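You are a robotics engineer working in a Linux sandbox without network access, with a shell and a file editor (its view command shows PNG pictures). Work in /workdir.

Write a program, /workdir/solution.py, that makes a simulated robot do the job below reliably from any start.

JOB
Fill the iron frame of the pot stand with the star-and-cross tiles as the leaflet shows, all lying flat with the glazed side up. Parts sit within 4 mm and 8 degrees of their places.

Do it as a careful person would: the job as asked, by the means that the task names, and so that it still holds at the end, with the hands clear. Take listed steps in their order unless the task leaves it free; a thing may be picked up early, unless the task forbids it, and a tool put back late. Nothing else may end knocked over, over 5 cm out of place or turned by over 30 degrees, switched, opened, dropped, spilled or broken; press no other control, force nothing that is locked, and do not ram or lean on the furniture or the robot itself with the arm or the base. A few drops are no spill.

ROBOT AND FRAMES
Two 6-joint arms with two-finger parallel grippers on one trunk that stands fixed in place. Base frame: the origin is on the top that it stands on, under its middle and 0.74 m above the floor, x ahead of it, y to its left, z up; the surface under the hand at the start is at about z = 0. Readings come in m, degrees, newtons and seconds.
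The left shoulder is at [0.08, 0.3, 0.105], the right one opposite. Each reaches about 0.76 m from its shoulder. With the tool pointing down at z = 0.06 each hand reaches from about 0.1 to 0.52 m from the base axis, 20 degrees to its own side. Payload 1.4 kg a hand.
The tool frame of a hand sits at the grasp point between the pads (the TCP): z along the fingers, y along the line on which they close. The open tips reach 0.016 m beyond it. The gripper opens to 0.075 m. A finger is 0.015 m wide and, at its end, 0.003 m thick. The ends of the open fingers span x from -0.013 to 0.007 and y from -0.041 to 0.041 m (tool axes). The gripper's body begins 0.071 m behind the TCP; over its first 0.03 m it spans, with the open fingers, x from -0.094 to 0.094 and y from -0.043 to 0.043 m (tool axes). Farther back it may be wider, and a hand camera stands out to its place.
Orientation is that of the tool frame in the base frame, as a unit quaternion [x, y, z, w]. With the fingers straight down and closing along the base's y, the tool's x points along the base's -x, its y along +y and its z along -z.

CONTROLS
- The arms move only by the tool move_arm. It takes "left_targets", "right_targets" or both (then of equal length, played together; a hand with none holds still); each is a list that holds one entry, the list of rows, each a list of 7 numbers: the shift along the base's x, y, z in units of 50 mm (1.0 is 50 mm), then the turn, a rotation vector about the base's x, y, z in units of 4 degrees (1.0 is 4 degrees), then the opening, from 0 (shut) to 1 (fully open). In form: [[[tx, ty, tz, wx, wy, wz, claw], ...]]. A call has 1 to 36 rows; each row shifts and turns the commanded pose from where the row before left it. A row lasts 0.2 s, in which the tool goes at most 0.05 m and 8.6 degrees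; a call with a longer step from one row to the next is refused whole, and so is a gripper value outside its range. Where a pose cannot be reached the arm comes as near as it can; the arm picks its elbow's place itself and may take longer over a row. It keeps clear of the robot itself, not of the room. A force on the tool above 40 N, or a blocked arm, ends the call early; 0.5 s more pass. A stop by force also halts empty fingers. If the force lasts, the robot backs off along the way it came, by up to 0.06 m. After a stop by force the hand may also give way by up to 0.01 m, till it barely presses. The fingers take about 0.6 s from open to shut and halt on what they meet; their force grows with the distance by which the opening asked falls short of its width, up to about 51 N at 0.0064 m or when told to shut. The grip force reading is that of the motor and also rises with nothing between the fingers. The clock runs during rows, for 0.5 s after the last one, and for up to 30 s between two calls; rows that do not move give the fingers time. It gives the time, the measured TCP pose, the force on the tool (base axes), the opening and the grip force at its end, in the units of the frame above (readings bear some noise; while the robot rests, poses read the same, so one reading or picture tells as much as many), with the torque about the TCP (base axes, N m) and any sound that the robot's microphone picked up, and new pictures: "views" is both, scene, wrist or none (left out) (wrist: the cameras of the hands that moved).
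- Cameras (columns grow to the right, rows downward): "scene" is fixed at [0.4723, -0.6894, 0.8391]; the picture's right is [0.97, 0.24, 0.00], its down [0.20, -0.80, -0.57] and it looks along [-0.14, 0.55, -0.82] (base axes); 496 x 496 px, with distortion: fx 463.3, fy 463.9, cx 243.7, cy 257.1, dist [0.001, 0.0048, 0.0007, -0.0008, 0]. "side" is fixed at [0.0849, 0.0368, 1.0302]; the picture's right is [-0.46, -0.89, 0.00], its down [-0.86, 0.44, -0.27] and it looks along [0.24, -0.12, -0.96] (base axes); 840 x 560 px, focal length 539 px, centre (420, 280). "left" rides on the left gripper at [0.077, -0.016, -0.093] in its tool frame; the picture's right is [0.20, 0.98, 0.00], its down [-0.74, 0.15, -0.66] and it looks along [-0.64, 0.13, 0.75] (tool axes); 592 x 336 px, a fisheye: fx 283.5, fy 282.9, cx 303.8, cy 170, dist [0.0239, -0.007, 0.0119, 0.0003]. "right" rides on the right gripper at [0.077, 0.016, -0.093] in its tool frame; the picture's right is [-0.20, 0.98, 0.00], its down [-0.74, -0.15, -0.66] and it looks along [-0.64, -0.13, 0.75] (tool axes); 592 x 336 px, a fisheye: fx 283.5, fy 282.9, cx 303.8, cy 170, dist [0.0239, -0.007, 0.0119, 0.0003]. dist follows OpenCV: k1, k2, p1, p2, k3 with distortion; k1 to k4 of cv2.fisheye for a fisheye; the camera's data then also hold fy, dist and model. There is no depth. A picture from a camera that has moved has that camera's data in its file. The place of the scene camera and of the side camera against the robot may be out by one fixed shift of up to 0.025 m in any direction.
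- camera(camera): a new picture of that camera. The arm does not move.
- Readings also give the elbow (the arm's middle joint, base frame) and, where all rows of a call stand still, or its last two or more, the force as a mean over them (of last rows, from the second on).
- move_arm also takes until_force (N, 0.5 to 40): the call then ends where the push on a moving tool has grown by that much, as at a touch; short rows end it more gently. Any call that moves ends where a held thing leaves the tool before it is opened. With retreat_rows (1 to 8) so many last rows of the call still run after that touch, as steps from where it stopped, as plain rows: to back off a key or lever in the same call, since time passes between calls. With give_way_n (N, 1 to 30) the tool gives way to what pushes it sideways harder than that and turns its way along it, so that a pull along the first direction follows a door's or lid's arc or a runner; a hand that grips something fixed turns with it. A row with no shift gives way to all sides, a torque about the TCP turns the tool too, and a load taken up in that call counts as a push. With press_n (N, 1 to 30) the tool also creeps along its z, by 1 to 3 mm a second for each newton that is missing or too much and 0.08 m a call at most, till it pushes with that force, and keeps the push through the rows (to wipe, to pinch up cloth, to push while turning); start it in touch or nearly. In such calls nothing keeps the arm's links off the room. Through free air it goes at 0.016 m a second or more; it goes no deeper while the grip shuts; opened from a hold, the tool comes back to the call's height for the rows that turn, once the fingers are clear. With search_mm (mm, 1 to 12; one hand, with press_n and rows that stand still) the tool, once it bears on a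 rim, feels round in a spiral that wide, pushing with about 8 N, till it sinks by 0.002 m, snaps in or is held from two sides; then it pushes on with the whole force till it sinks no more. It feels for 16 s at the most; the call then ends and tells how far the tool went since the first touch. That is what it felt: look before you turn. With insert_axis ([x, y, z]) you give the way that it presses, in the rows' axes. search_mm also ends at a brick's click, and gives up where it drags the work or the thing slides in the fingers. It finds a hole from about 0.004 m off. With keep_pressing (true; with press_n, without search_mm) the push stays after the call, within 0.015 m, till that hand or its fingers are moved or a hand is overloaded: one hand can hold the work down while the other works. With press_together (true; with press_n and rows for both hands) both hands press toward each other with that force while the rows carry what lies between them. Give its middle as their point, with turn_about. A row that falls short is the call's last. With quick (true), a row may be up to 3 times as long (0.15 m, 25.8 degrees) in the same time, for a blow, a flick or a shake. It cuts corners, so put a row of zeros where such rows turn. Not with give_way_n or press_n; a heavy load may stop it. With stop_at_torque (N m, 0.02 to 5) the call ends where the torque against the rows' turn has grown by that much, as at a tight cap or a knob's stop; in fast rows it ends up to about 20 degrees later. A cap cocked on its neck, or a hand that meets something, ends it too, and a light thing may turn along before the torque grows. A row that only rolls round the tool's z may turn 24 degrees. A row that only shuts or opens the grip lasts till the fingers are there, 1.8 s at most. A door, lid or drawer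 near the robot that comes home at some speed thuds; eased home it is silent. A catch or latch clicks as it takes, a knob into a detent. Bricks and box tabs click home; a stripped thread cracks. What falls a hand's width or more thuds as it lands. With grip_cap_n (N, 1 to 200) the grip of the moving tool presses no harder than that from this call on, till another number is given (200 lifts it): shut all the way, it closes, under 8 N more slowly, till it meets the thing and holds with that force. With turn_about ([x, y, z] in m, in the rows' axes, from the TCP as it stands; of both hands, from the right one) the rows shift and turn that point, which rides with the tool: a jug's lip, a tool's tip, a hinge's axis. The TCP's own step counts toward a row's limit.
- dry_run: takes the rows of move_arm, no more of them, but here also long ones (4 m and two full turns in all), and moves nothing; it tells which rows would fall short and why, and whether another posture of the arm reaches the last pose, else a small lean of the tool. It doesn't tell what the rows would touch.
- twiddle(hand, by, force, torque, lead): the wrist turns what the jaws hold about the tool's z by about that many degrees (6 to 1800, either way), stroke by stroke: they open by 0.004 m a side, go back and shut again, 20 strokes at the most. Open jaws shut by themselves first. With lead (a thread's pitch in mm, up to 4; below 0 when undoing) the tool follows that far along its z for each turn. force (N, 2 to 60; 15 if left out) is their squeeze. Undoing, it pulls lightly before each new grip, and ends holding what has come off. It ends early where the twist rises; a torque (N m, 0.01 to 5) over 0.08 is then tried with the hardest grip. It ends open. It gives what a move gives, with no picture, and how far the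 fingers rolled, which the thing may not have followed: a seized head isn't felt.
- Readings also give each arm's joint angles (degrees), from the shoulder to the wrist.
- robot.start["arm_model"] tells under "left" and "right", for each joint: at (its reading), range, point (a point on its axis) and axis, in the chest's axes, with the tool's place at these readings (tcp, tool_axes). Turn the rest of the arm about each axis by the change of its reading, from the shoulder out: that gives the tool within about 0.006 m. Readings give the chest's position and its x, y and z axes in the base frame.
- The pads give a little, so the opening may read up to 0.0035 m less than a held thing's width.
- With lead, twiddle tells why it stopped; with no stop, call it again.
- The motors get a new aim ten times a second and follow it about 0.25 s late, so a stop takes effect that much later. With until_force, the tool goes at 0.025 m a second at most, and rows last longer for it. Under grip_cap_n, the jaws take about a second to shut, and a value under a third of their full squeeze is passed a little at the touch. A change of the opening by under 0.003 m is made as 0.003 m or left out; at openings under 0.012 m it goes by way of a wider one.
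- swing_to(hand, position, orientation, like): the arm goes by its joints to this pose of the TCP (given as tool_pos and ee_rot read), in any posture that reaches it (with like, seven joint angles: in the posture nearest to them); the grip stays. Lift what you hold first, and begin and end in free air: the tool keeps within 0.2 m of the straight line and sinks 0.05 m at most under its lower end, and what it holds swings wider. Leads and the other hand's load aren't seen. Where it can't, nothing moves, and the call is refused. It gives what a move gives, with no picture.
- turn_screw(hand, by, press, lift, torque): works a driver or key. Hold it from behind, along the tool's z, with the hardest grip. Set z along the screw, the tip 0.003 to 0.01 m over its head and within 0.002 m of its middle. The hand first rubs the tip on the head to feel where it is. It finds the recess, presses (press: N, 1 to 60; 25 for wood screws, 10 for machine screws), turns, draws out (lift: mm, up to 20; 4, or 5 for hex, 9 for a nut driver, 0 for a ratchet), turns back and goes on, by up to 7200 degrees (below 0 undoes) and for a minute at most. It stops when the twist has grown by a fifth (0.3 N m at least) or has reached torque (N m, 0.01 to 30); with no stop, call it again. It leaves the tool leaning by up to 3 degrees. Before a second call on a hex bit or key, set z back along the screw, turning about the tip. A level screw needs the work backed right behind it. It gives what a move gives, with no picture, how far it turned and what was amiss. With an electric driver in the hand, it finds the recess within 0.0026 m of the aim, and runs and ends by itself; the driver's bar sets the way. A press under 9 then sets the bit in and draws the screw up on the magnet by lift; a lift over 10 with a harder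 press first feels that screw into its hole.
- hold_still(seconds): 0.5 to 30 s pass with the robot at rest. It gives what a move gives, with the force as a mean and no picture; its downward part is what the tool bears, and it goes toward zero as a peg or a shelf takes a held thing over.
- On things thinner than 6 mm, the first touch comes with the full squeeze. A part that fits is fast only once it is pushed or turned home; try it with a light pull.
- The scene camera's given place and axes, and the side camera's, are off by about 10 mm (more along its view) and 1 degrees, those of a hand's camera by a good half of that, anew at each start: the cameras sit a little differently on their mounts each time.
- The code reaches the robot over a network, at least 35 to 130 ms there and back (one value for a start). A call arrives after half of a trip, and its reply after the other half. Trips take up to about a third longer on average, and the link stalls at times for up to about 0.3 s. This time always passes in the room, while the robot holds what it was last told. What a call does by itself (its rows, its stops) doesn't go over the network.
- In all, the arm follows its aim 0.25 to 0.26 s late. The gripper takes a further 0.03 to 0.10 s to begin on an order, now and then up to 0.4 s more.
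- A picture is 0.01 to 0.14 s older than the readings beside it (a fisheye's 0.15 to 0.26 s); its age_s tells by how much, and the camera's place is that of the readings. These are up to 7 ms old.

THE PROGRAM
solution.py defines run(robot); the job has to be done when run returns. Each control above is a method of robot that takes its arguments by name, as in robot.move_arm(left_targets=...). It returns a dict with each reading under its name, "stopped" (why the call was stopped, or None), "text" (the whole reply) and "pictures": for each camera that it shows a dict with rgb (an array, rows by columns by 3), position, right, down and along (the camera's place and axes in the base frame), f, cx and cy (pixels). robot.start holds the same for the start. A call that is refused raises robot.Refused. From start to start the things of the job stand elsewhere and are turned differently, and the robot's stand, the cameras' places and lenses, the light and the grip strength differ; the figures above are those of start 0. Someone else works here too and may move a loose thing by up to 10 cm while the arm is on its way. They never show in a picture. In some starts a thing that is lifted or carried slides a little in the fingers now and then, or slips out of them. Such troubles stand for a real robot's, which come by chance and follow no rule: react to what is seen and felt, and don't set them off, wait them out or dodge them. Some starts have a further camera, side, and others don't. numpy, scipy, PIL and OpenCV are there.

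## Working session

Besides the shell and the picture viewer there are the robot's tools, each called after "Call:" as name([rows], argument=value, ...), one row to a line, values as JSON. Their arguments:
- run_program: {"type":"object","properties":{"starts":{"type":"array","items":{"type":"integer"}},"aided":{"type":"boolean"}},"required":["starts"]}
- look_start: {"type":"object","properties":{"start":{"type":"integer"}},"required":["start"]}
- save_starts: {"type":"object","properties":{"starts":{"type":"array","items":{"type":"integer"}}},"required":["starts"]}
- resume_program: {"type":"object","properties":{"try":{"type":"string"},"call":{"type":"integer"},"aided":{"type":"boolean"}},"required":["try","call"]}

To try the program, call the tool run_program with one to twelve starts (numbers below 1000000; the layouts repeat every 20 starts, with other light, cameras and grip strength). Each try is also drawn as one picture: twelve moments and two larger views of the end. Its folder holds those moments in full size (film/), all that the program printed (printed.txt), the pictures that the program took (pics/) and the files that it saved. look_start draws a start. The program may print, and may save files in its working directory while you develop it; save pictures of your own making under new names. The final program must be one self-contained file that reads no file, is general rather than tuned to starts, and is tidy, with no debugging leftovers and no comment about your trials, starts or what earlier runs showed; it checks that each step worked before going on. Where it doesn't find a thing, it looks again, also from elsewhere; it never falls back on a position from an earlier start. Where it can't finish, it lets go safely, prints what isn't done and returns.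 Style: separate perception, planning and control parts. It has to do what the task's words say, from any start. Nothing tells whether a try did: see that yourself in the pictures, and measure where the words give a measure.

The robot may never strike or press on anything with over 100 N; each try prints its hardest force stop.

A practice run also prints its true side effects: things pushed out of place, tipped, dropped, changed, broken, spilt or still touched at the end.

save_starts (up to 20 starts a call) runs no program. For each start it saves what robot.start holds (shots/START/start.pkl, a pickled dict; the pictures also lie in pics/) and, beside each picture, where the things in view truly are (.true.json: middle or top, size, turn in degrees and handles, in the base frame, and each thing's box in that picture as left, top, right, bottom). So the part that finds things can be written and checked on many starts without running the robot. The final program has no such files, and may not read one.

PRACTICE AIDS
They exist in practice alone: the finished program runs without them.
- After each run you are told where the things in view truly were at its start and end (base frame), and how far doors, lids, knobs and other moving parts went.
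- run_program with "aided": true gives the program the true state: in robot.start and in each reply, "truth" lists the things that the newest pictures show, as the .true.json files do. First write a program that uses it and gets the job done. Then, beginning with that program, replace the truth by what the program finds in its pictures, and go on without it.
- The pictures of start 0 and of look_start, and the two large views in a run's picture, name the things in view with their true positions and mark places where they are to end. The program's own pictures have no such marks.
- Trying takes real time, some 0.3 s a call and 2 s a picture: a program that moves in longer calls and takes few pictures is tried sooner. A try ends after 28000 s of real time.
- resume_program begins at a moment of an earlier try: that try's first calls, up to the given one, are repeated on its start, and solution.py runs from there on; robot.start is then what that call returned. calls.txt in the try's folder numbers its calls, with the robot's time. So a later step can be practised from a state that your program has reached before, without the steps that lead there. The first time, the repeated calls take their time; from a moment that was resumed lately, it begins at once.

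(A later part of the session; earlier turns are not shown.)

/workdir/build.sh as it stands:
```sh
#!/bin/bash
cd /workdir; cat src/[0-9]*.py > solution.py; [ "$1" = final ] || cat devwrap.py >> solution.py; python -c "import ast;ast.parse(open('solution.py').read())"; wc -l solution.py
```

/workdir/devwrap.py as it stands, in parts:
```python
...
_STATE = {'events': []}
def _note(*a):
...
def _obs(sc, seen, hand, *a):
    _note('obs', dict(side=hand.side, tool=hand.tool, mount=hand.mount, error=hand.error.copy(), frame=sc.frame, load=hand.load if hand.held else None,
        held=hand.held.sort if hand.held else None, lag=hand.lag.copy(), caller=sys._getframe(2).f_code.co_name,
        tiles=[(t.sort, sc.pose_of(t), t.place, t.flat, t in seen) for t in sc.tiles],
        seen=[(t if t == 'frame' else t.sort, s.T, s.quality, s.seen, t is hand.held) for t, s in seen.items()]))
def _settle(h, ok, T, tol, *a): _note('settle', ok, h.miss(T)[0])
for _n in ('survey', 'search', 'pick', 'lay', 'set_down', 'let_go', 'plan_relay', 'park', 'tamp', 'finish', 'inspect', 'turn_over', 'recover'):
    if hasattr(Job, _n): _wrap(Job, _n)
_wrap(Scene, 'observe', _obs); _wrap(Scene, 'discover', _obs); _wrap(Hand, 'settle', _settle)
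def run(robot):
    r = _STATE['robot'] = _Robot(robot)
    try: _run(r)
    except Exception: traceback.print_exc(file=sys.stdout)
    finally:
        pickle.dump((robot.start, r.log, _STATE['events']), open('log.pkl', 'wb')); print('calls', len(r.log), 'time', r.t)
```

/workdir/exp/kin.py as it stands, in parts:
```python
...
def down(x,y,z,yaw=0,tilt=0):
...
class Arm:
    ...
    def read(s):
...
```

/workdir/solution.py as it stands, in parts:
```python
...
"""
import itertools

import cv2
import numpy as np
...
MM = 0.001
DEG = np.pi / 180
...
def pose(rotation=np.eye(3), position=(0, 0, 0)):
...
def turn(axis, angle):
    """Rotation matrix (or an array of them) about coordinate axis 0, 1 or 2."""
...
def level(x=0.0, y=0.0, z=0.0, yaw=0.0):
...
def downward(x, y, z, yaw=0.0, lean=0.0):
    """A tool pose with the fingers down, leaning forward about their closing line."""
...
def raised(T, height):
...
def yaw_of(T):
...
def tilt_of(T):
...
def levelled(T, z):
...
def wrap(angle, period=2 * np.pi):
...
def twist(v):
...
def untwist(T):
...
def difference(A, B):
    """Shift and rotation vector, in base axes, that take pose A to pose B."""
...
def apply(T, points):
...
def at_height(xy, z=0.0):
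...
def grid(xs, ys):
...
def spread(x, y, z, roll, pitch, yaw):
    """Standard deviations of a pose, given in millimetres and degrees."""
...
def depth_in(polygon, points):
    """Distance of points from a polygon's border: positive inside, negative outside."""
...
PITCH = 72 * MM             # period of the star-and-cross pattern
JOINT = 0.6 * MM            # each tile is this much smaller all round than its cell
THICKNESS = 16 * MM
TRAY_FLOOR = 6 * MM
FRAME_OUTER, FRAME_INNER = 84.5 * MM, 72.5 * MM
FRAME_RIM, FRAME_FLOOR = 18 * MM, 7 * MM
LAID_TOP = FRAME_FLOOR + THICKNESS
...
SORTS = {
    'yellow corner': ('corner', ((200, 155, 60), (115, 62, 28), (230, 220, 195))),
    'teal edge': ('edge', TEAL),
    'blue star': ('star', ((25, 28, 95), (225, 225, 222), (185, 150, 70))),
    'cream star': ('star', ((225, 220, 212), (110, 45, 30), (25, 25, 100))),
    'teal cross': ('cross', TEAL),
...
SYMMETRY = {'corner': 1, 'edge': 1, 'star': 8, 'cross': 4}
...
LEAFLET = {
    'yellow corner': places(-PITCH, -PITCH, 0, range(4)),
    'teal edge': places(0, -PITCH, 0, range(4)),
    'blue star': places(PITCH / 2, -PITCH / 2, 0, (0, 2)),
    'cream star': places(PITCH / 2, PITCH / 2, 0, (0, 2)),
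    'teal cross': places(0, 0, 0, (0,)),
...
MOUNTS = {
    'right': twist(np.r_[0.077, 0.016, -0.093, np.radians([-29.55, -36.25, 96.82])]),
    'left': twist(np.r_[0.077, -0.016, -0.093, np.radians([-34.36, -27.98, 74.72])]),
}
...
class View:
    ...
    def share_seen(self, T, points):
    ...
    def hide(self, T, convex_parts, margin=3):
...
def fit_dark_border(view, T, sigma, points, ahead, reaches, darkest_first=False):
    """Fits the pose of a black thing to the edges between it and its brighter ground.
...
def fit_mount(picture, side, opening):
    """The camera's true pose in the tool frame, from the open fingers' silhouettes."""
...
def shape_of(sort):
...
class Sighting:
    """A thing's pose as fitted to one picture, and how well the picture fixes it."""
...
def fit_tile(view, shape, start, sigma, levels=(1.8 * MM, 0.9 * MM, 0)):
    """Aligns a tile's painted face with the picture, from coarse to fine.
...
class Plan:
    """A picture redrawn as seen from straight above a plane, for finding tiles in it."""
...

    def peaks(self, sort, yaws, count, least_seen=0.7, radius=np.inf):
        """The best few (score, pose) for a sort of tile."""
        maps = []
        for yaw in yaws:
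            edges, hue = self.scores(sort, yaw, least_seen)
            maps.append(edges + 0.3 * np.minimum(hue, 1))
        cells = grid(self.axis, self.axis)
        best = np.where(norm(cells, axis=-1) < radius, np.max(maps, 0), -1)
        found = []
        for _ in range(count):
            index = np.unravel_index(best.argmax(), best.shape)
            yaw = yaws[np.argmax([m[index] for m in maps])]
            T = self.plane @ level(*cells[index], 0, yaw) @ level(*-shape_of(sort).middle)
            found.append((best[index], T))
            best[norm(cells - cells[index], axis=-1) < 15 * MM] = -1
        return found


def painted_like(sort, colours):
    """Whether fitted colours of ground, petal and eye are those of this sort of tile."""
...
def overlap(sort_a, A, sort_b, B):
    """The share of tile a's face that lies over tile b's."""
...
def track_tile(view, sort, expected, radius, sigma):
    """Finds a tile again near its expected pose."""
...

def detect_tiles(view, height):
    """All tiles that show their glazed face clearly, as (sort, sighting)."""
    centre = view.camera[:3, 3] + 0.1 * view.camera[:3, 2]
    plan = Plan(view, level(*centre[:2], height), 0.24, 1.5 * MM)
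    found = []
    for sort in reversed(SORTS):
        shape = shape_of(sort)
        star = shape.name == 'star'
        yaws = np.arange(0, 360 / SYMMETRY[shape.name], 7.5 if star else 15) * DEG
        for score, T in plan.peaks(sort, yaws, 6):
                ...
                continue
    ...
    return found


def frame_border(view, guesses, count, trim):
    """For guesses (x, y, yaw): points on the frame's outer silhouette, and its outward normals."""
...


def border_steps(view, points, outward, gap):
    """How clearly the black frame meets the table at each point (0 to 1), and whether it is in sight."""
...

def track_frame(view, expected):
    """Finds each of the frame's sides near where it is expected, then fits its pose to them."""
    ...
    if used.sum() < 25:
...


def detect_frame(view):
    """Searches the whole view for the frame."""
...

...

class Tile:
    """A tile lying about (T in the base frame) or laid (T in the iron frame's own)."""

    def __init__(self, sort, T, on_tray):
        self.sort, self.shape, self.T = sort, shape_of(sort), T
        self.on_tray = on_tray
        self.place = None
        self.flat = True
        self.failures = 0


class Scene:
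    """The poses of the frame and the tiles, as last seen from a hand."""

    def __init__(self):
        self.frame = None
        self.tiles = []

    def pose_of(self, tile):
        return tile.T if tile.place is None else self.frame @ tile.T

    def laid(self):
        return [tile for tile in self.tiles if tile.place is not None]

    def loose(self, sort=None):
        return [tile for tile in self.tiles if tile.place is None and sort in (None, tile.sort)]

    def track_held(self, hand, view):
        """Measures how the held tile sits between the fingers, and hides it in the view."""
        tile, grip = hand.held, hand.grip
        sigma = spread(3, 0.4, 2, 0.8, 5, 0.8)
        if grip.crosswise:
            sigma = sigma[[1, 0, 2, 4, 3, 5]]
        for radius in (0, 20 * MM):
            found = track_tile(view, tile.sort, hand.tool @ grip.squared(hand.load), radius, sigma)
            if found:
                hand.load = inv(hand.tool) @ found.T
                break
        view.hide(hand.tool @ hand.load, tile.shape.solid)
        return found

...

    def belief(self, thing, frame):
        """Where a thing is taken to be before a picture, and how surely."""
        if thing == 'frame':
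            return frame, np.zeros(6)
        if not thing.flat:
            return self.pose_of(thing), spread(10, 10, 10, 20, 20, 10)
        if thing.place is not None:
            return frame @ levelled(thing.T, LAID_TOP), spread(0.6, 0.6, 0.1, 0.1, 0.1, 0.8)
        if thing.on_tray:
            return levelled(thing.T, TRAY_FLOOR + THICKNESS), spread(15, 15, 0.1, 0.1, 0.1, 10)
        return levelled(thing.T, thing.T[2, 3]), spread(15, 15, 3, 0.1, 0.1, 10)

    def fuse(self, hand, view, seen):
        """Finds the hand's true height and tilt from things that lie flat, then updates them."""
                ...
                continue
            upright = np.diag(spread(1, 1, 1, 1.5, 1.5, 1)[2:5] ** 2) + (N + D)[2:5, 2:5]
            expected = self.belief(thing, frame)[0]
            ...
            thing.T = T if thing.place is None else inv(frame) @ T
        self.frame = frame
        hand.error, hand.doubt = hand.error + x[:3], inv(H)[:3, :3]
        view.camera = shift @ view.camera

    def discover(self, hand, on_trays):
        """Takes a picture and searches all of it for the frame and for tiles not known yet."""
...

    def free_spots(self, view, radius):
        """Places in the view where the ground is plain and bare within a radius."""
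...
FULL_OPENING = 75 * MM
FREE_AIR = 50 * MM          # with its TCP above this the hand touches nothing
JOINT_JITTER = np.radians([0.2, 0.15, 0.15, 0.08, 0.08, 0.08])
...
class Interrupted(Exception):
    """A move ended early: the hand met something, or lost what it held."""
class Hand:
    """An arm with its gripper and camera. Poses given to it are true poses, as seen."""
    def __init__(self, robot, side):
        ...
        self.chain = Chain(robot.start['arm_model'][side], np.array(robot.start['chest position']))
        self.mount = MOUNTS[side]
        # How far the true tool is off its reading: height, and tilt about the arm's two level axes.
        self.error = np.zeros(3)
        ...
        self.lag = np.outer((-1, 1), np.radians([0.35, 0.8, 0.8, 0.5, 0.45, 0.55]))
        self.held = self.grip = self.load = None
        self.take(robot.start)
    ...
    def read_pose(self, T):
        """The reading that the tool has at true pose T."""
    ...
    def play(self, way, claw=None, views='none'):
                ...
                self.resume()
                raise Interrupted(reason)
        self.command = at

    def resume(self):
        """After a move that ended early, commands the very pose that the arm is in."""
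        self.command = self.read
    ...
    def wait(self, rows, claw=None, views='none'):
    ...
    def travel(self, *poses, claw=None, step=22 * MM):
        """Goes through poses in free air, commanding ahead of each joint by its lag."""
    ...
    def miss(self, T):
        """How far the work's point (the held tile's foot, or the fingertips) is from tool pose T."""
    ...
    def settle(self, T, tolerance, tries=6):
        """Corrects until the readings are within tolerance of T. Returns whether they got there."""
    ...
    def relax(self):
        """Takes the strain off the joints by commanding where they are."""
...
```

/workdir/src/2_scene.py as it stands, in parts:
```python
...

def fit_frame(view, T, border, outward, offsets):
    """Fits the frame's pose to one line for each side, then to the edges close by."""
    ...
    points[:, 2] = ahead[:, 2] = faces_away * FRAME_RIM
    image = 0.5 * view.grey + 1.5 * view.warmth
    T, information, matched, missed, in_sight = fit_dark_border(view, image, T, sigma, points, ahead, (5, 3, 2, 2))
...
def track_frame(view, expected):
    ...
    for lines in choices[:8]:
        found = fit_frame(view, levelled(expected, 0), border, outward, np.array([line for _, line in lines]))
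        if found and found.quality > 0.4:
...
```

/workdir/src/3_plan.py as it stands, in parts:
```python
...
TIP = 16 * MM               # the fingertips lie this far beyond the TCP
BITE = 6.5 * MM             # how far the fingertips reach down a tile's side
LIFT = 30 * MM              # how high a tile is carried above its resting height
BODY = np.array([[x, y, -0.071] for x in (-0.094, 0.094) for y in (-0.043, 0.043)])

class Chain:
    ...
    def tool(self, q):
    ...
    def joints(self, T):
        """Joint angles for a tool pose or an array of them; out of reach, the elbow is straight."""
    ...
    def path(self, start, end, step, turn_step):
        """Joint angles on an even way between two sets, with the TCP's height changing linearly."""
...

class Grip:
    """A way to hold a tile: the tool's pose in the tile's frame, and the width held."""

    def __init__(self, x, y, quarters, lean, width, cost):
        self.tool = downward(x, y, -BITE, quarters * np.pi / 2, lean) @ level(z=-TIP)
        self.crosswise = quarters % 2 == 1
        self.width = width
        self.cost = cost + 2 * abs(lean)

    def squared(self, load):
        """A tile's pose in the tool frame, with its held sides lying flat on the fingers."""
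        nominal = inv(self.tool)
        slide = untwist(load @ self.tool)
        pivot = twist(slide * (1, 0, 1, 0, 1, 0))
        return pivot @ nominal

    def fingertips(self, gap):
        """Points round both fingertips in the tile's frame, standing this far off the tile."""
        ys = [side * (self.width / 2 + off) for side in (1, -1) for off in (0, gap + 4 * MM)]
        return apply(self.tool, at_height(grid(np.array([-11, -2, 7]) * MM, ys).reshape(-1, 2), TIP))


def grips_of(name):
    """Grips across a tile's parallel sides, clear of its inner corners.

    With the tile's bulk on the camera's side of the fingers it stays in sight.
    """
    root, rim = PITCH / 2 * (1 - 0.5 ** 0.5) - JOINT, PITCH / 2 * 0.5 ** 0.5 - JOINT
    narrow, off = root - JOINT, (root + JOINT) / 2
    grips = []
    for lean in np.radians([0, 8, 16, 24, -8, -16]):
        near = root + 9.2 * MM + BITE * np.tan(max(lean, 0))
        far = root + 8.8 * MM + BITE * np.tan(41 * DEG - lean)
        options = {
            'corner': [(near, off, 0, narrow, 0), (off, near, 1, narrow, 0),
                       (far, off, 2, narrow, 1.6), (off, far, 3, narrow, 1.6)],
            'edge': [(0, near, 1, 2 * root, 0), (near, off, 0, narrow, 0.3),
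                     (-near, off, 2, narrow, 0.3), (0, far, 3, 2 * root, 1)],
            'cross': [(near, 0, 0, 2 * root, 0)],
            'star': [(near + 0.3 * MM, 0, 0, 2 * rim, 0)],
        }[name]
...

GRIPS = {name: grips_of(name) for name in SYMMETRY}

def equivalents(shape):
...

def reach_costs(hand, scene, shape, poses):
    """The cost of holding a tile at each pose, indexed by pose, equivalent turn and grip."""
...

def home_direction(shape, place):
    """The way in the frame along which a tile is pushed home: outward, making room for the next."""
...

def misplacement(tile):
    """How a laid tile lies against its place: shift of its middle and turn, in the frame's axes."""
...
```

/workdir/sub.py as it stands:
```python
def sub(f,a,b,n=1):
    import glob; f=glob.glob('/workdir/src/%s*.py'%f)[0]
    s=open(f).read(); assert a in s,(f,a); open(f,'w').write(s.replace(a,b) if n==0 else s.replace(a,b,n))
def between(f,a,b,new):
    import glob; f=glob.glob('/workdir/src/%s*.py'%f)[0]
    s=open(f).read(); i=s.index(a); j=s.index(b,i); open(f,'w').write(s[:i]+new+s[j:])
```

View /workdir/v/a.png

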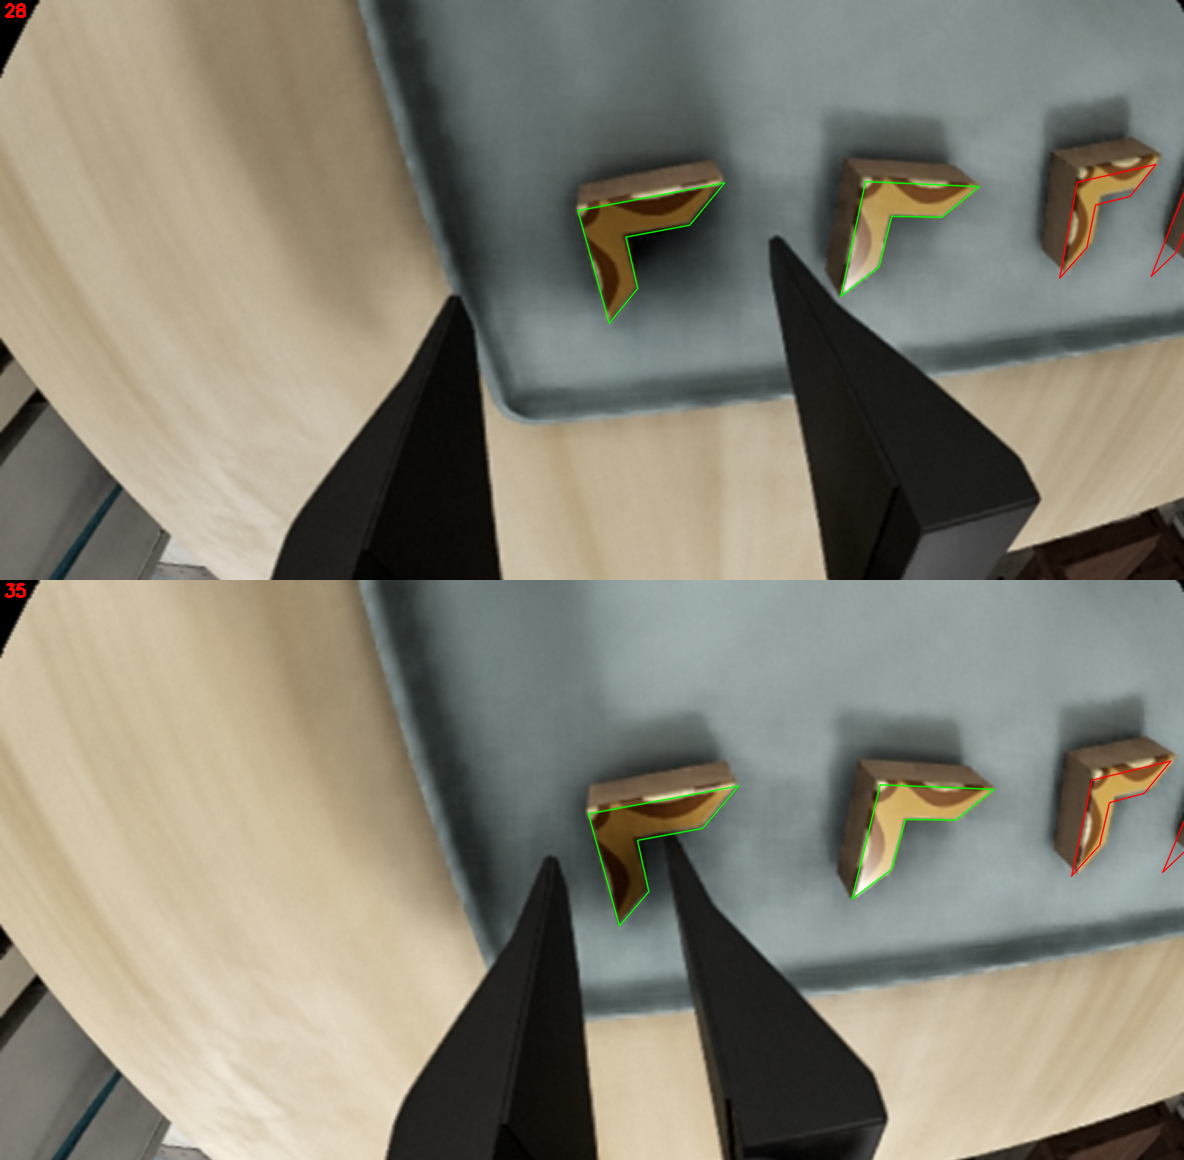

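```bash
cd /workdir && python - <<'E'
from sub import *
# ---------------- perception ----------------
between('2','def detect_tiles','def frame_border','''def yaws_of(shape):
    return np.arange(0, 360 / SYMMETRY[shape.name], 7.5 if shape.name == 'star' else 15) * DEG


def confirm_tile(view, sort, T):
    """The sighting of a tile near a rough pose, if the picture clearly shows one there."""
    found = fit_tile(view, shape_of(sort), T, spread(10, 10, 15, 8, 8, 8))
    if found and found.quality > 0.85 and found.seen > 0.7 and painted_like(sort, found.colours):
        return found
    return None


def ground_plan(view):
    centre = view.camera[:3, 3] + 0.1 * view.camera[:3, 2]
    return Plan(view, level(*centre[:2], LAID_TOP), 0.24, 1.5 * MM)


def detect_tiles(view):
    """All tiles that lie about level and show their glazed face, as (sort, sighting)."""
    plan, found = ground_plan(view), []
    for sort in reversed(SORTS):
        shape = shape_of(sort)
        for score, T in plan.peaks(sort, yaws_of(shape), 7):
            likely = score > (0.35 if shape.name == 'star' else 0.6)
            if likely and not any(overlap(sort, T, s, f.T) > 0.6 for s, f in found):
                sighting = confirm_tile(view, sort, T)
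                if sighting:
                    found.append((sort, sighting))
    return found


def detect_leaning(view, sort, known):
    """Tiles of a sort that lie askew or on top of others, apart from the known (sort, pose)."""
    shape, found = shape_of(sort), []
    slopes = [np.eye(3)] + [turn(2, heading) @ turn(0, tilt * DEG) for tilt, count in ((20, 6), (38, 10))
                            for heading in np.arange(count) * 2 * np.pi / count]
    peaks = [T for _, T in ground_plan(view).peaks(sort, yaws_of(shape), 14, hue_weight=1.0)]
    for T in [T for T in peaks if not any(overlap(sort, T, s, B) > 0.7 for s, B in known)][:3]:
        ray = apply(T, shape.middle) - view.camera[:3, 3]
        middle = apply(T, shape.middle) + ray * 8 * MM / ray[2]
        guesses = [Plan(view, pose(R, middle), shape.radius + 25 * MM, 1.5 * MM)
                   .peaks(sort, yaws_of(shape), 1, radius=20 * MM)[0] for R in slopes]
        sightings = (confirm_tile(view, sort, T) for _, T in sorted(guesses, key=lambda g: -g[0])[:3])
        found += [(sort, sighting) for sighting in itertools.islice(filter(None, sightings), 1)]
    return found


''')
sub('1',"least_seen=0.7, radius=np.inf):","least_seen=0.7, radius=np.inf, hue_weight=0.3):")
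sub('1',"edges + 0.3 * np.minimum","edges + hue_weight * np.minimum")
sub('2',"def fit_frame(view, T, border, outward, offsets):","def fit_frame(view, T, laid, border, outward, offsets):")
between('2',"    image = 0.5 * view.grey","def track_frame",'''    behind = points + (eye - points) * (LAID_TOP - FRAME_RIM + MM) / (eye[2] - FRAME_RIM)
    bare = np.ones(len(points), bool)
    for tile in laid:
        bare &= ~faces_away | (depth_in(tile.shape.outline, apply(inv(tile.T), behind)[:, :2]) < -1.5 * MM)
    points, ahead, outward = points[bare], ahead[bare], np.repeat(outward[:, 0], border.shape[1], 0)[bare]
    image = 0.5 * view.grey + 1.5 * view.warmth
    T, information, matched, missed, in_sight = fit_dark_border(view, image, T, sigma, points, ahead, (5, 3, 2, 2))
    if matched < 30 or matched < 0.65 * in_sight or missed > 0.12 * in_sight:
        return None
    step, sight = border_steps(view, apply(T, points)[None], outward, 1.5 * MM)
    return Sighting(T, information, ((step * sight).sum() - missed) / sight.sum(), in_sight / len(bare))


''')
sub('2',"def track_frame(view, expected):","def track_frame(view, expected, laid=()):")
sub('2',"levelled(expected, 0), border, outward, np.array","levelled(expected, 0), laid, border, outward, np.array")
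between('2','def detect_frame','# =====','''def detect_frame(view, facing, laid):
    """Searches the whole view for the frame; of its four like turns, takes the one nearest `facing`."""
    centre = view.camera[:3, 3] + 0.15 * view.camera[:3, 2]
    shifts = grid(*[np.arange(-20, 21) * 8 * MM] * 2).reshape(-1, 2) + centre[:2]
    best = []
    for yaw in np.arange(-45, 45, 7.5) * DEG:
        guesses = at_height(shifts, yaw)
        step, sight = border_steps(view, *frame_border(view, guesses, 10, 12 * MM), 7 * MM)
        scores = ((step - 0.3) * sight).mean((1, 2))
        best.append((scores.max(), *guesses[scores.argmax()]))
    for _, x, y, yaw in sorted(best, reverse=True)[:2]:
        found = track_frame(view, level(x, y, 0, facing + wrap(yaw - facing, np.pi / 2)), laid)
        if found and found.seen > 0.45 and abs(found.T[2, 3]) < 25 * MM and tilt_of(found.T) < 12 * DEG:
            return found
    return None


''')
between('2','class Tile:','    def belief','''class Tile:
    """A tile lying about (T in the base frame) or laid at a place (T in the iron frame's own)."""

    def __init__(self, sort, T, on_tray):
        self.sort, self.shape, self.T = sort, shape_of(sort), T
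        self.on_tray = on_tray
        self.place = None
        self.flat = True
        self.corrections = 0


def misplacement(shape, T, place):
    """How a tile lies against a place: the shift of its middle and its turn."""
    shift = apply(T, shape.middle) - apply(place, shape.middle)
    return shift, wrap(yaw_of(T) - yaw_of(place), 2 * np.pi / SYMMETRY[shape.name])


def lies_at(shape, T, place, slack=1.0):
    shift, angle = misplacement(shape, T, place)
    return norm(shift) < slack * 2.8 * MM and max(abs(angle), tilt_of(T)) < slack * 4.5 * DEG


class Scene:
    """The poses of the frame and the tiles, as last seen from a hand."""

    def __init__(self):
        self.frame = None
        self.tiles = []
        self.failed_grasps = []

    def pose_of(self, tile):
        return tile.T if tile.place is None else self.frame @ tile.T

    def middle_of(self, tile):
        return apply(self.pose_of(tile), tile.shape.middle)

    def laid(self):
        return [tile for tile in self.tiles if tile.place is not None]

    def loose(self, sort=None):
        return [tile for tile in self.tiles if tile.place is None and sort in (None, tile.sort)]

    def open_places(self, sort):
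        return [place for place in LEAFLET[sort] if not any(tile.place is place for tile in self.tiles)]

    def lacks(self, sort):
        return len(self.loose(sort)) < len(self.open_places(sort))

    def over_frame(self, tile):
        local = apply(inv(self.frame) @ self.pose_of(tile), at_height(tile.shape.outline))
        return np.abs(local[:, :2]).max(1).min() < FRAME_OUTER

    def track_held(self, hand, view):
        """Measures how the held tile sits between the fingers, and hides it in the view."""
        tile, grip = hand.held, hand.grip
        sigma = spread(1.5, 0.4, 1.2, 0.8, 1.5, 0.8)[[1, 0, 2, 4, 3, 5] if grip.crosswise else slice(None)]
        found = track_tile(view, tile.sort, hand.tool @ grip.squared(hand.taken), 0, sigma)
        if not found or np.any(np.abs(untwist(inv(hand.tool @ hand.taken) @ found.T)) > spread(*[2.5] * 6)):
            found = self.track_slipped(hand, view, 4 * sigma)
            hand.taken = inv(hand.tool) @ found.T if found else hand.taken
        if found:
            hand.load = inv(hand.tool) @ found.T
        view.hide(hand.tool @ hand.load, tile.shape.solid)
        return found

    @staticmethod
    def track_slipped(hand, view, sigma):
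        """Looks for a held tile that has slid along the fingers or swung about their tips."""
        sigma = np.where(sigma < 3.5 * np.repeat([MM, DEG], 3), sigma / 4, sigma)
        sightings = []
        for swing, radius in ((0, 0), (0, 20 * MM), (-15, 15 * MM), (15, 15 * MM), (-32, 15 * MM), (32, 15 * MM)):
            pivot = level(z=TIP) @ pose(turn(1, swing * DEG)) @ level(z=-TIP)
            found = track_tile(view, hand.held.sort, hand.tool @ pivot @ hand.grip.squared(hand.taken), radius, sigma)
            if found and found.quality > 0.85:
                return found
            sightings += [found] if found else []
        return max(sightings, key=lambda found: found.quality, default=None)

    def observe(self, hand, focus=None, most_laid=9):
        """Takes a picture and updates what it shows. Returns the things that were recognised."""
        view = hand.view()
        held = self.track_held(hand, view) if hand.held else None
        seen, frame = {}, self.frame
        if frame is not None and norm(frame[:3, 3] - view.camera[:3, 3]) < 0.3:
            found = track_frame(view, frame, self.laid())
            if found:
                seen['frame'], frame = found, found.T

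        def distance(tile):
            return -1 if tile is focus else norm(self.middle_of(tile)[:2] - hand.tool[:2, 3])

        for group, count in ((self.laid(), most_laid if seen else 4), (self.loose(), 3)):
            for tile in [t for t in sorted(group, key=distance) if distance(t) < 0.15][:count]:
                T = tile.T if tile.place is None else frame @ tile.T
                if view.share_seen(T, tile.shape.face) < 0.3:
                    continue
                sure = tile.place is not None and 'frame' in seen
                for radius in (0, 10 * MM) if sure and tile is focus else (0,) if sure else (22 * MM,):
                    found = track_tile(view, tile.sort, T, radius, spread(4, 4, 6, 4, 4, 5))
                    if found and (sure or tile is focus or found.quality > 0.85):
                        seen[tile] = found
                        break
        self.fuse(hand, view, seen, focus)
        if held:
            seen[hand.held] = held
        return seen

''')
between('2','    def belief','    def fuse','''    def belief(self, thing, frame):
        """Where a thing is taken to be before a picture, and how surely."""
        if thing == 'frame':
            return frame, np.zeros(6)
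        if thing.place is not None:
            return frame @ levelled(thing.T, LAID_TOP), spread(0.6, 0.6, 0.1, 0.1, 0.1, 0.8)
        if not thing.flat:
            return thing.T, spread(10, 10, 10, 20, 20, 10)
        if thing.on_tray:
            return levelled(thing.T, TRAY_FLOOR + THICKNESS), spread(15, 15, 0.1, 0.1, 0.1, 10)
        return levelled(thing.T, thing.T[2, 3]), spread(15, 15, 3, 0.1, 0.1, 10)

''')
sub('2',"def fuse(self, hand, view, seen):","def fuse(self, hand, view, seen, focus=None):")
between('2',"            upright = np.diag","        self.frame = frame\n",'''            leeway = spread(0, 0, 1, 1.5, 1.5, 0) if thing.place is None else spread(0, 0, 0.5, 0.7, 0.7, 0)
            expected = self.belief(thing, frame)[0]
            if miss[2:5] @ inv((np.diag(leeway ** 2) + N + D)[2:5, 2:5]) @ miss[2:5] < 14:
                T = expected @ twist(D @ inv(N + D) @ miss)
                thing.flat = thing.flat or thing.place is not None
            elif thing is focus or (seen[thing].seen > 0.7 and seen[thing].quality > 0.88):
                T = expected @ twist(miss)
                thing.flat = thing.on_tray = False
            else:
                continue
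            thing.T = T if thing.place is None else inv(frame) @ T
''')
between('2','    def discover','    def free_spots','''    def discover(self, hand, on_trays=False, wanted=None):
        """Takes a picture and searches all of it for the frame and for tiles not known yet."""
        view = hand.view()
        if hand.held:
            self.track_held(hand, view)
        for _ in range(2 if hand.doubt[1, 1] > (1.5 * DEG) ** 2 else 1):
            seen = {}
            found = detect_frame(view, 0 if self.frame is None else yaw_of(self.frame), self.laid())
            if found:
                seen['frame'], self.frame = found, levelled(found.T, 0)
            self.register(detect_tiles(view), on_trays, seen)
            self.fuse(hand, view, seen)
        if wanted and self.lacks(wanted):
            known = [(tile.sort, self.pose_of(tile)) for tile in self.tiles if tile.sort == wanted]
            self.register(detect_leaning(view, wanted, known), False, seen)
        if 'frame' in seen:
            self.adopt()
        return seen

    def register(self, detections, on_trays, seen):
        """Matches detections with the known tiles, and adds those that are new."""
        for sort, sighting in detections:
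            T, shape = sighting.T, shape_of(sort)
            middle = apply(T, shape.middle)
            if abs(middle[2] - LAID_TOP - 5 * MM) > 30 * MM or tilt_of(T) > 50 * DEG:
                continue
            if any(t.sort == 'teal cross' != sort and overlap(sort, T, t.sort, self.pose_of(t)) > 0.7
                   and abs(self.middle_of(t)[2] - middle[2]) < 10 * MM for t in self.tiles):
                continue
            alike = [t for t in self.tiles if t.sort == sort and norm(self.middle_of(t) - middle)
                     < (12 * MM if t in seen or (t.place is not None and 'frame' in seen) else 35 * MM)]
            tile = min(alike, key=lambda t: norm(self.middle_of(t) - middle), default=None)
            if tile is None:
                tile = Tile(sort, T, on_trays)
                tile.flat = on_trays or tilt_of(T) < 6 * DEG
                self.tiles.append(tile)
            if tile.place is None and tile not in seen:
                tile.T, seen[tile] = T, sighting

    def adopt(self):
        """Counts loose tiles as laid where they lie at a place of their sort."""
        for tile in self.loose():
            local = inv(self.frame) @ tile.T
            for place in LEAFLET[tile.sort]:
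                taken = not any(place is p for p in self.open_places(tile.sort))
                if taken and lies_at(tile.shape, local, place, 4):
                    self.tiles.remove(tile)
                elif lies_at(tile.shape, local, place, 1.5):
                    tile.place, tile.T = place, local

''')
E
cat > src/3_plan.py.new <<'E'
E
rm src/3_plan.py.new; python - <<'E'
import sys; sys.path.insert(0,'/workdir')
from sub import *
between('3','class Grip:','GRIPS = {','''class Grip:
    """A way to hold a tile: the tool's pose in the tile's frame, and the width held."""

    def __init__(self, x, y, quarters, lean, bite, width, cost):
        self.tool = downward(x, y, -bite, quarters * np.pi / 2, lean) @ level(z=-TIP)
        self.crosswise = quarters % 2 == 1
        self.outward = np.array([0, np.sign(y), 0] if self.crosswise else [np.sign(x), 0, 0])
        self.bite, self.width = bite, width
        self.cost = cost + 2 * abs(lean) + 500 * (BITE - bite)

    def squared(self, load):
        """A tile's pose in the tool frame, with its held sides lying flat on the fingers."""
        return twist(untwist(load @ self.tool) * (1, 0, 1, 0, 1, 0)) @ inv(self.tool)

    def fingertips(self, gap, standoff):
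        """Points round both fingertips in the tile's frame, as they come down beside it."""
        ys = [side * (self.width / 2 + gap * share + 4 * MM * share) for side in (1, -1) for share in (0, 0.5, 1)]
        tips = apply(self.tool, at_height(grid(np.array([-10, -4, 2, 7]) * MM, ys).reshape(-1, 2), TIP))
        return np.r_[tips, tips + standoff * self.outward]


def grips_of(name):
    """Grips across a tile's parallel sides, clear of its inner corners.

    With the tile's bulk on the camera's side of the fingers it stays in sight.
    """
    root, rim = PITCH / 2 * (1 - 0.5 ** 0.5) - JOINT, PITCH / 2 * 0.5 ** 0.5 - JOINT
    narrow, off = root - JOINT, (root + JOINT) / 2
    grips = []
    for bite, lean in itertools.product((BITE, SHALLOW_BITE), np.radians([0, 8, 16, 24, -8, -16])):
        near = root + 9.2 * MM + bite * np.tan(max(lean, 0))
        far = root + 8.8 * MM + bite * np.tan(41 * DEG - lean)
        options = {
            'corner': [(near, off, 0, narrow, 0), (off, near, 1, narrow, 0),
                       (far, off, 2, narrow, 1.6), (off, far, 3, narrow, 1.6)],
            'edge': [(0, near, 1, 2 * root, 0), (near, off, 0, narrow, 0.3),
                     (-near, off, 2, narrow, 0.3), (0, far, 3, 2 * root, 1)],
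            'cross': [(near, 0, 0, 2 * root, 0)],
            'star': [(near + 0.3 * MM, 0, 0, 2 * rim, 0)],
        }[name]
        grips += [Grip(x, y, quarters, lean, bite, width, cost) for x, y, quarters, width, cost in options]
    return grips


''')
sub('3',"LIFT = 30","SHALLOW_BITE = 4 * MM       # the same, next to the frame's wall\nLIFT = 30")
between('3','def reach_costs','def home_direction','''def reach_costs(hand, scene, shape, poses, holds=None):
    """The cost of holding a tile at each pose, indexed by pose, equivalent turn and hold."""
    if holds is None:
        holds = np.array([grip.tool for grip in GRIPS[shape.name]])
    tools = poses[:, None, None] @ equivalents(shape)[:, None] @ holds
    margin = np.min([hand.chain.margin(hand.chain.joints(hand.read_pose(raised(tools, height))))
                     for height in (0, LIFT + 5 * MM)], 0)
    body = tools[..., :3, :3] @ BODY.T + tools[..., :3, 3:]
    free = (margin > 3.5 * DEG) & (body[..., 2, :].min(-1) > 35 * MM)
    # The leaflet stands right behind the work and leans away from it.
    foot = np.maximum(scene.far_side + 10 * MM, poses[:, 0, 3] + 45 * MM)[:, None, None]
    overhang = (body[..., 0, :] - 0.6 * body[..., 2, :]).max(-1) - foot
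    return np.where(free, 6 * np.maximum(0, 14 * DEG - margin) + 100 * np.maximum(0, overhang + 10 * MM), np.inf)


def finger_room(scene, tile, T, grip, gap=3 * MM, standoff=0.0):
    """How far the fingertips stay from other tiles, the frame's walls and the table at this grip."""
    tips = apply(T, grip.fingertips(gap, standoff))
    room = [tips[:, 2].min()]
    for other in scene.tiles:
        B = scene.pose_of(other)
        if other is not tile and norm(B[:2, 3] - T[:2, 3]) < 0.11:
            local = apply(inv(B), tips)
            room.append(np.maximum(-depth_in(other.shape.outline, local[:, :2]), local[:, 2]).min())
    out = np.abs(apply(inv(scene.frame), tips)[:, :2]).max(1)
    room.append(np.max([out - FRAME_OUTER, FRAME_INNER - out, tips[:, 2] - FRAME_RIM], 0).min())
    return min(room)


def approach(scene, tile, T, grip):
    """The widest gap beside the tile, and stand-off from its inner corner, that the fingers have room for."""
    for gap, standoff in np.array([(8, 4), (5, 4), (3, 3), (5, 1.5)]) * MM:
        if finger_room(scene, tile, T, grip, gap, standoff) > 0.8 * MM:
            return gap, standoff
    return 3 * MM, MM


def pick_costs(hand, scene, tile):
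    """The cost of picking a tile up, indexed by equivalent turn and grip."""
    grips, T = GRIPS[tile.shape.name], scene.pose_of(tile)
    costs = reach_costs(hand, scene, tile.shape, T[None])[0] + [grip.cost for grip in grips]
    for k, g in np.argwhere(np.isfinite(costs)):
        turned = T @ equivalents(tile.shape)[k]
        room = finger_room(scene, tile, turned, grips[g])
        costs[k, g] += 600 * max(0, 3 * MM - room) + 3000 * max(0, -room)
        costs[k, g] += 1.5 * sum(np.all(np.abs(difference(turned @ grips[g].tool, failed)) < spread(*[12] * 6))
                                 for failed in scene.failed_grasps)
    return costs


class Move:
    """One hand takes a tile with a grip, either to a place in the frame or to a resting spot."""

    def __init__(self, cost, hand, tile, grip, pick_turn, place, spot=None):
        self.cost, self.hand, self.tile, self.grip = cost, hand, tile, grip
        self.pick_turn, self.place, self.spot = pick_turn, place, spot
        self.attempts = 0


def direct_moves(hand, scene, tile, places):
    """The best way to carry a tile straight to each place; its cost is infinite if there is none."""
    pick = pick_costs(hand, scene, tile)
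    totals = pick.min(0) + reach_costs(hand, scene, tile.shape, scene.frame @ np.array(places)).min(1)
    return [Move(total[g], hand, tile, GRIPS[tile.shape.name][g], equivalents(tile.shape)[pick[:, g].argmin()], place)
            for place, total, g in zip(places, totals, totals.argmin(1))]


def best_assignment(hands, scene, sort):
    """Pairs tiles with places so that few need setting down on the way; returns the first move."""
    tiles, places = scene.loose(sort), scene.open_places(sort)
    moves = [[min(options, key=lambda move: move.cost)
              for options in zip(*(direct_moves(hand, scene, tile, places) for hand in hands))] for tile in tiles]

    def cost(move):
        return min(move.cost, DETOUR) - 2 * DETOUR * scene.over_frame(move.tile)

    count = min(len(tiles), len(places))
    pairings = [[moves[t][p] for t, p in zip(chosen, order)]
                for chosen in itertools.combinations(range(len(tiles)), count)
                for order in itertools.permutations(range(len(places)), count)]
    return min(min(pairings, key=lambda pairing: sum(map(cost, pairing))), key=cost)


def relay_move(hand, hands, scene, tile, place, spots, spare_room):
    """The best way to set a tile down at one of the spots, so that it can be laid from there."""
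    shape, grips = tile.shape, GRIPS[tile.shape.name]
    yaws = np.arange(0, 360 / SYMMETRY[shape.name], 15) * DEG
    poses = np.array([level(x, y, LAID_TOP, yaw) @ level(*-shape.middle) for x, y in spots for yaw in yaws])
    if hand.held:
        pick = np.where([[grip is hand.grip for grip in grips]], 0.0, np.inf)
    else:
        pick = pick_costs(hand, scene, tile)
    first = pick.min(0) + reach_costs(hand, scene, shape, poses).min(1)
    second = np.min([(reach_costs(other, scene, shape, poses).min(1) + [grip.cost for grip in grips]
                      + reach_costs(other, scene, shape, (scene.frame @ place)[None])[0].min(0)).min(1)
                     for other in hands], 0)
    # Where no spot allows that, one nearer the frame still helps.
    second = np.minimum(second, DETOUR + 10 * norm(poses[:, :2, 3] - scene.frame[:2, 3], axis=1))
    tight = 50 * np.repeat(np.maximum(0, 15 * MM - spare_room), len(yaws))
    total = first + (2 * second + tight)[:, None]
    s, g = np.unravel_index(total.argmin(), total.shape)
    return Move(total[s, g], hand, tile, grips[g], equivalents(shape)[pick[:, g].argmin()], place, poses[s])


def easiest_turn(hand, scene, T):
    """Of the turns that map the held tile onto itself, the one easiest to reach at pose T, and its cost."""
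    costs = reach_costs(hand, scene, hand.held.shape, T[None], inv(hand.load)[None])[0, :, 0]
    return equivalents(hand.held.shape)[costs.argmin()], costs.min()


def over_tile(hands, scene, tile):
    """The hand and the tool pose that reach best over a laid tile, with the camera on it."""
    T = levelled(scene.pose_of(tile), LAID_TOP)
    grips = GRIPS[tile.shape.name]
    costs = np.array([reach_costs(hand, scene, tile.shape, T[None])[0] + [g.cost for g in grips] for hand in hands])
    h, k, g = np.unravel_index(costs.argmin(), costs.shape)
    return hands[h], T @ equivalents(tile.shape)[k] @ grips[g].tool


''')
sub('3',"BODY = np.array","DETOUR = 6.0                # a move that costs more than this is split in two\nBODY = np.array")
s=open('/workdir/src/3_plan.py').read(); s=s[:s.index('def misplacement')]; open('/workdir/src/3_plan.py','w').write(s)
sub('2',"        self.failed_grasps = []\n","        self.failed_grasps = []\n        self.far_side = 0.0\n")
sub('2',"        self.frame = frame\n","""        self.frame = frame
        if 'frame' in seen:
            reach = FRAME_OUTER * np.abs(frame[0, :2]).sum()
            self.far_side = self.far_side or frame[0, 3] + reach
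""")
sub('4',"self.held = self.grip = self.load = None","# The tile held, the grip on it, and its pose in the tool frame now and when it was taken.\n        self.held = self.grip = self.load = self.taken = None")
sub('4',"""                raise Interrupted(reason)
        self.command = at
""","""                raise Interrupted(reason)
        self.command = at
        if self.held and self.opening < EMPTY:
            raise Interrupted('the fingers are empty')
""")
sub('4',"FREE_AIR =","EMPTY = 3 * MM              # fingers that close further than this hold nothing\nFREE_AIR =")
E
cat > src/5_job.py <<'E'
# =============================================================================
# Control: the job
# =============================================================================

LOOSE_AIM = spread(1.0, 1.0, 1.2, 1.5, 1.5, 1.0)
FINE_AIM = spread(0.35, 0.35, 0.7, 1.2, 1.2, 0.4)
CRUISE = LAID_TOP + LIFT + TIP - BITE       # the TCP's least height on the way
LOOK_HEIGHT = 0.125
MOST_SETBACKS = 30
# Viewpoints of the right hand as (distance, heading in degrees) from its shoulder; the left mirrors them.
VIEWPOINTS = ((0.30, -38), (0.23, 14), (0.33, 20), (0.21, -42), (0.40, -24), (0.31, -14), (0.32, 48),
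              (0.21, 55), (0.41, 42), (0.41, 10), (0.41, -48), (0.29, -66), (0.40, 66))
LEFT_SURVEY = (2, 6, 7, 8, 1, 9)


class Setback(Exception):
    """A step did not work out; the job looks again and plans anew."""


class Impasse(Exception):
    """There is no way to go on."""


class Job:
    def __init__(self, robot):
        self.right, self.left = self.hands = Hand(robot, 'right'), Hand(robot, 'left')
        self.scene = Scene()
        self.hand = self.left           # the one at work
        self.move = None                # the plan for the tile in hand
        self.frame_lost = False
        self.last_loss = np.array([0.35, -0.2, 0.0])

    # ---- moving about ----

    def viewpoint(self, hand, distance, degrees):
        heading = degrees * DEG * (1 if hand is self.right else -1)
        x, y = hand.chain.base[:2] + distance * np.array([np.cos(heading), np.sin(heading)])
        return downward(x, y, LOOK_HEIGHT, heading, max(0, distance - 0.33) * 140 * DEG)

    def viewpoint_on(self, hand, point, short_by=0.01):
        x, y = point[:2] - hand.chain.base[:2]
        degrees = np.arctan2(y, x) / DEG * (1 if hand is self.right else -1)
        return self.viewpoint(hand, np.clip(np.hypot(x, y) - short_by, 0.18, 0.41), np.clip(degrees, -70, 70))

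    def go(self, T, claw=None):
        """Rises first if need be, crosses over and comes down on T."""
        hand = self.hand
        for _ in range(3):
            if hand.tool[2, 3] < CRUISE - 8 * MM:
                hand.travel(raised(hand.tool, CRUISE - hand.tool[2, 3]), step=10 * MM)
        if hand.tool[2, 3] < CRUISE - 12 * MM:
            raise Interrupted('the hand does not rise')
        over = [raised(T, CRUISE - T[2, 3])] if T[2, 3] < CRUISE - 4 * MM else []
        hand.travel(*over, T, claw=None if hand.held else claw)

    def park(self):
        self.go(self.viewpoint(self.hand, 0.28, -30))

    def use(self, hand):
        """Changes hands, sending the other out of the way."""
        if hand is not self.hand:
            self.park()
            self.hand = hand

    # ---- looking round ----

    def calibrate(self, viewpoints):
        """Finds how the camera sits on the hand, from a picture of its fingers before a bright ground."""
        hand, best = self.hand, 0.0
        for point in viewpoints:
            self.go(self.viewpoint(hand, *point), FULL_OPENING)
            hand.wait(1, views='wrist')
            mount, share = fit_mount(hand.reply['pictures'][hand.side], hand.side, hand.opening)
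            if share > best:
                hand.mount, best = mount, share
            if best > 0.85:
                break
        hand.calibrated = True

    def survey(self, hand):
        """A hand calibrates its camera and looks over its side of the table."""
        scene, sorts = self.scene, list(LEAFLET)
        viewpoints = VIEWPOINTS if hand is self.right else [VIEWPOINTS[k] for k in LEFT_SURVEY]
        self.use(hand)
        self.calibrate(viewpoints[:4])
        for point in viewpoints:
            self.go(self.viewpoint(hand, *point))
            scene.discover(hand, on_trays=True)
            if hand is self.left and not any(map(scene.lacks, sorts[2:])):
                break
            if scene.frame is not None and not any(map(scene.lacks, sorts[:2])):
                break

    def search(self, near, sort=None):
        """Looks for a missing tile or else the frame, first close to where it was, then everywhere."""
        hands = [self.hand] if self.hand.held else self.hands
        looks = [(hand, self.viewpoint(hand, *point)) for hand in hands for point in VIEWPOINTS]
        looks += [(hand, self.viewpoint_on(hand, near, short_by)) for hand in hands
                  for short_by in ((0.01, 0.07, -0.04) if sort else (0.06, 0.12))]
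        looks.sort(key=lambda look: norm(look[1][:2, 3] - near[:2]) + 0.08 * (look[0] is not self.hand))
        for hand, T in looks:
            self.use(hand)
            self.go(T, FULL_OPENING)
            seen = self.scene.discover(hand, wanted=sort)
            if not self.scene.lacks(sort) if sort else 'frame' in seen:
                return True
        return False

    def see(self, tile):
        """Looks at a tile that lies under the hand; forgets it if it is not there."""
        seen = self.scene.observe(self.hand, tile)
        if tile in seen:
            return
        if tile.place is not None and not self.recognised_frame(seen):
            self.frame_lost = True
            raise Setback('the frame is not where it was')
        self.last_loss = self.scene.middle_of(tile)
        self.scene.tiles.remove(tile)
        raise Setback(f'the {tile.sort} tile is not where it was')

    def recognised_frame(self, seen):
        return 'frame' in seen or sum(tile in seen for tile in self.scene.laid()) >= 3

    def see_frame(self):
        if not self.recognised_frame(self.scene.observe(self.hand)):
            self.frame_lost = True
            raise Setback('the frame is not where it was')

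    # ---- picking up ----

    def fetch(self, sort):
        """Chooses the next tile of a sort and picks it up."""
        scene = self.scene
        if scene.lacks(sort):
            self.search(self.last_loss, sort)
        if not scene.open_places(sort):
            return
        if not scene.loose(sort):
            raise Impasse(f'a {sort} tile is nowhere to be seen')
        move = best_assignment(self.hands, scene, sort)
        if move.cost >= DETOUR:
            self.use(min(self.hands, key=lambda hand: pick_costs(hand, scene, move.tile).min()))
            move = self.plan_relay(move.tile, move.place)
        self.use(move.hand)
        grasp = move.tile.T @ move.pick_turn @ move.grip.tool
        try:
            self.pick(move)
        except (Setback, Interrupted):
            scene.failed_grasps.append(grasp)
            raise

    def pick(self, move):
        hand, tile, grip, scene = move.hand, move.tile, move.grip, self.scene

        def goal(height=0.0, standoff=0.0):
            return tile.T @ move.pick_turn @ level(*standoff * grip.outward[:2], height) @ grip.tool

        def arrive(height, standoff, aim, enough):
            for _ in range(4):
                hand.settle(goal(height, standoff), aim, 3)
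                self.see(tile)
                if np.all(np.abs(hand.miss(goal(height, standoff))[0]) < enough):
                    return
            raise Setback(f'the fingers do not get to the {tile.sort} tile')

        self.go(raised(goal(), LIFT), FULL_OPENING)
        self.see(tile)
        gap, standoff = approach(scene, tile, tile.T @ move.pick_turn, grip)
        hover = grip.bite + 6 * MM
        hand.travel(goal(hover, standoff), step=10 * MM)
        arrive(hover, standoff, LOOSE_AIM, spread(*[0.4 * gap / MM] * 2, 3, 3, 3, 3))
        hand.wait(2, claw=grip.width + 2 * gap)
        if gap < 6 * MM:
            hand.settle(goal(grip.bite + MM, standoff), 0.6 * LOOSE_AIM, 4)
        hand.travel(goal(1.5 * MM, standoff), step=4 * MM)
        hand.settle(goal(0, standoff), 1.5 * LOOSE_AIM, 3)
        if hand.miss(goal(0, standoff))[0][2] < -3.5 * MM:
            raise Setback(f'the fingers do not get down beside the {tile.sort} tile')
        arrive(0, 0, 0.7 * LOOSE_AIM, spread(1.8, 1.8, 1.5, 3, 3, 3))
        load = grip.squared(inv(hand.tool) @ tile.T @ move.pick_turn)
        hand.wait(4, claw=0)
        if abs(hand.opening - grip.width) > 5 * MM:
            self.let_go(grip)
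            raise Setback(f'the fingers did not close on the {tile.sort} tile as planned')
        scene.tiles.remove(tile)
        hand.held, hand.grip, hand.load, hand.taken = tile, grip, load, load
        self.move = move
        hand.travel(raised(hand.tool, LIFT), step=10 * MM)
        scene.observe(hand)

    def let_go(self, grip):
        """Opens the fingers a little and draws them straight up."""
        hand = self.hand
        hand.relax()
        hand.held = None
        hand.wait(2, claw=grip.width + 8 * MM)
        hand.travel(raised(hand.tool, max(CRUISE - hand.tool[2, 3], 15 * MM)), step=6 * MM)
        hand.wait(2, claw=FULL_OPENING)

    # ---- putting down ----

    def tool_for(self, T, height=0.0):
        """The tool pose that brings the held tile to a height above pose T."""
        return raised(T, height) @ inv(self.hand.load)

    def deliver(self):
        """Lays the held tile if a place is within reach, and otherwise sets it down."""
        hand, move, scene = self.hand, self.move, self.scene
        move.attempts += 1
        if move.spot is None and move.attempts <= 3:
            costs = [(easiest_turn(hand, scene, scene.frame @ place)[1] + 3 * (place is not move.place), k)
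                     for k, place in enumerate(scene.open_places(move.tile.sort))]
            cost, k = min(costs, default=(np.inf, 0))
            if np.isfinite(cost):
                return self.lay(scene.open_places(move.tile.sort)[k])
        if move.spot is None or move.attempts > 1:
            move.spot = self.plan_relay(move.tile, move.place).spot
        self.set_down(move.spot)

    def plan_relay(self, tile, place):
        """Looks for bare ground at which the tile can change hands or be gripped anew."""
        hand, scene = self.hand, self.scene
        best = None
        for k in (6, 7, 8, 2, 0) if hand is self.left else (0, 3, 6, 7, 5):
            self.go(self.viewpoint(hand, *VIEWPOINTS[k]), FULL_OPENING)
            scene.observe(hand)
            view = hand.view()
            if hand.held:
                scene.track_held(hand, view)
            spots, spare_room = scene.free_spots(view, tile.shape.radius + 6 * MM)
            if len(spots):
                move = relay_move(hand, self.hands, scene, tile, place, spots, spare_room)
                best = move if best is None or move.cost < best.cost else best
            if best and best.cost < DETOUR:
                break
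        if best is None or not np.isfinite(best.cost):
            raise Impasse(f'there is no way to move the {tile.sort} tile')
        return best

    def set_down(self, spot):
        """Rests the held tile at a free spot, to be picked up in another way."""
        hand, tile = self.hand, self.hand.held
        spot = spot @ easiest_turn(hand, self.scene, spot)[0]
        self.go(self.tool_for(spot, LIFT))
        self.scene.observe(hand)
        hand.travel(self.tool_for(spot, 3 * MM), step=8 * MM)
        hand.travel(self.tool_for(spot, -FRAME_FLOOR - MM), step=2.5 * MM)
        rest = hand.tool @ hand.load
        tile.T, tile.on_tray, tile.flat = levelled(rest, rest[2, 3]), False, True
        self.scene.tiles.append(tile)
        self.let_go(hand.grip)
        self.see(tile)

    def lay(self, place):
        """Lines the held tile up over its place, lowers it in, pushes it home and lets go."""
        hand, tile, scene = self.hand, self.hand.held, self.scene
        shape = tile.shape
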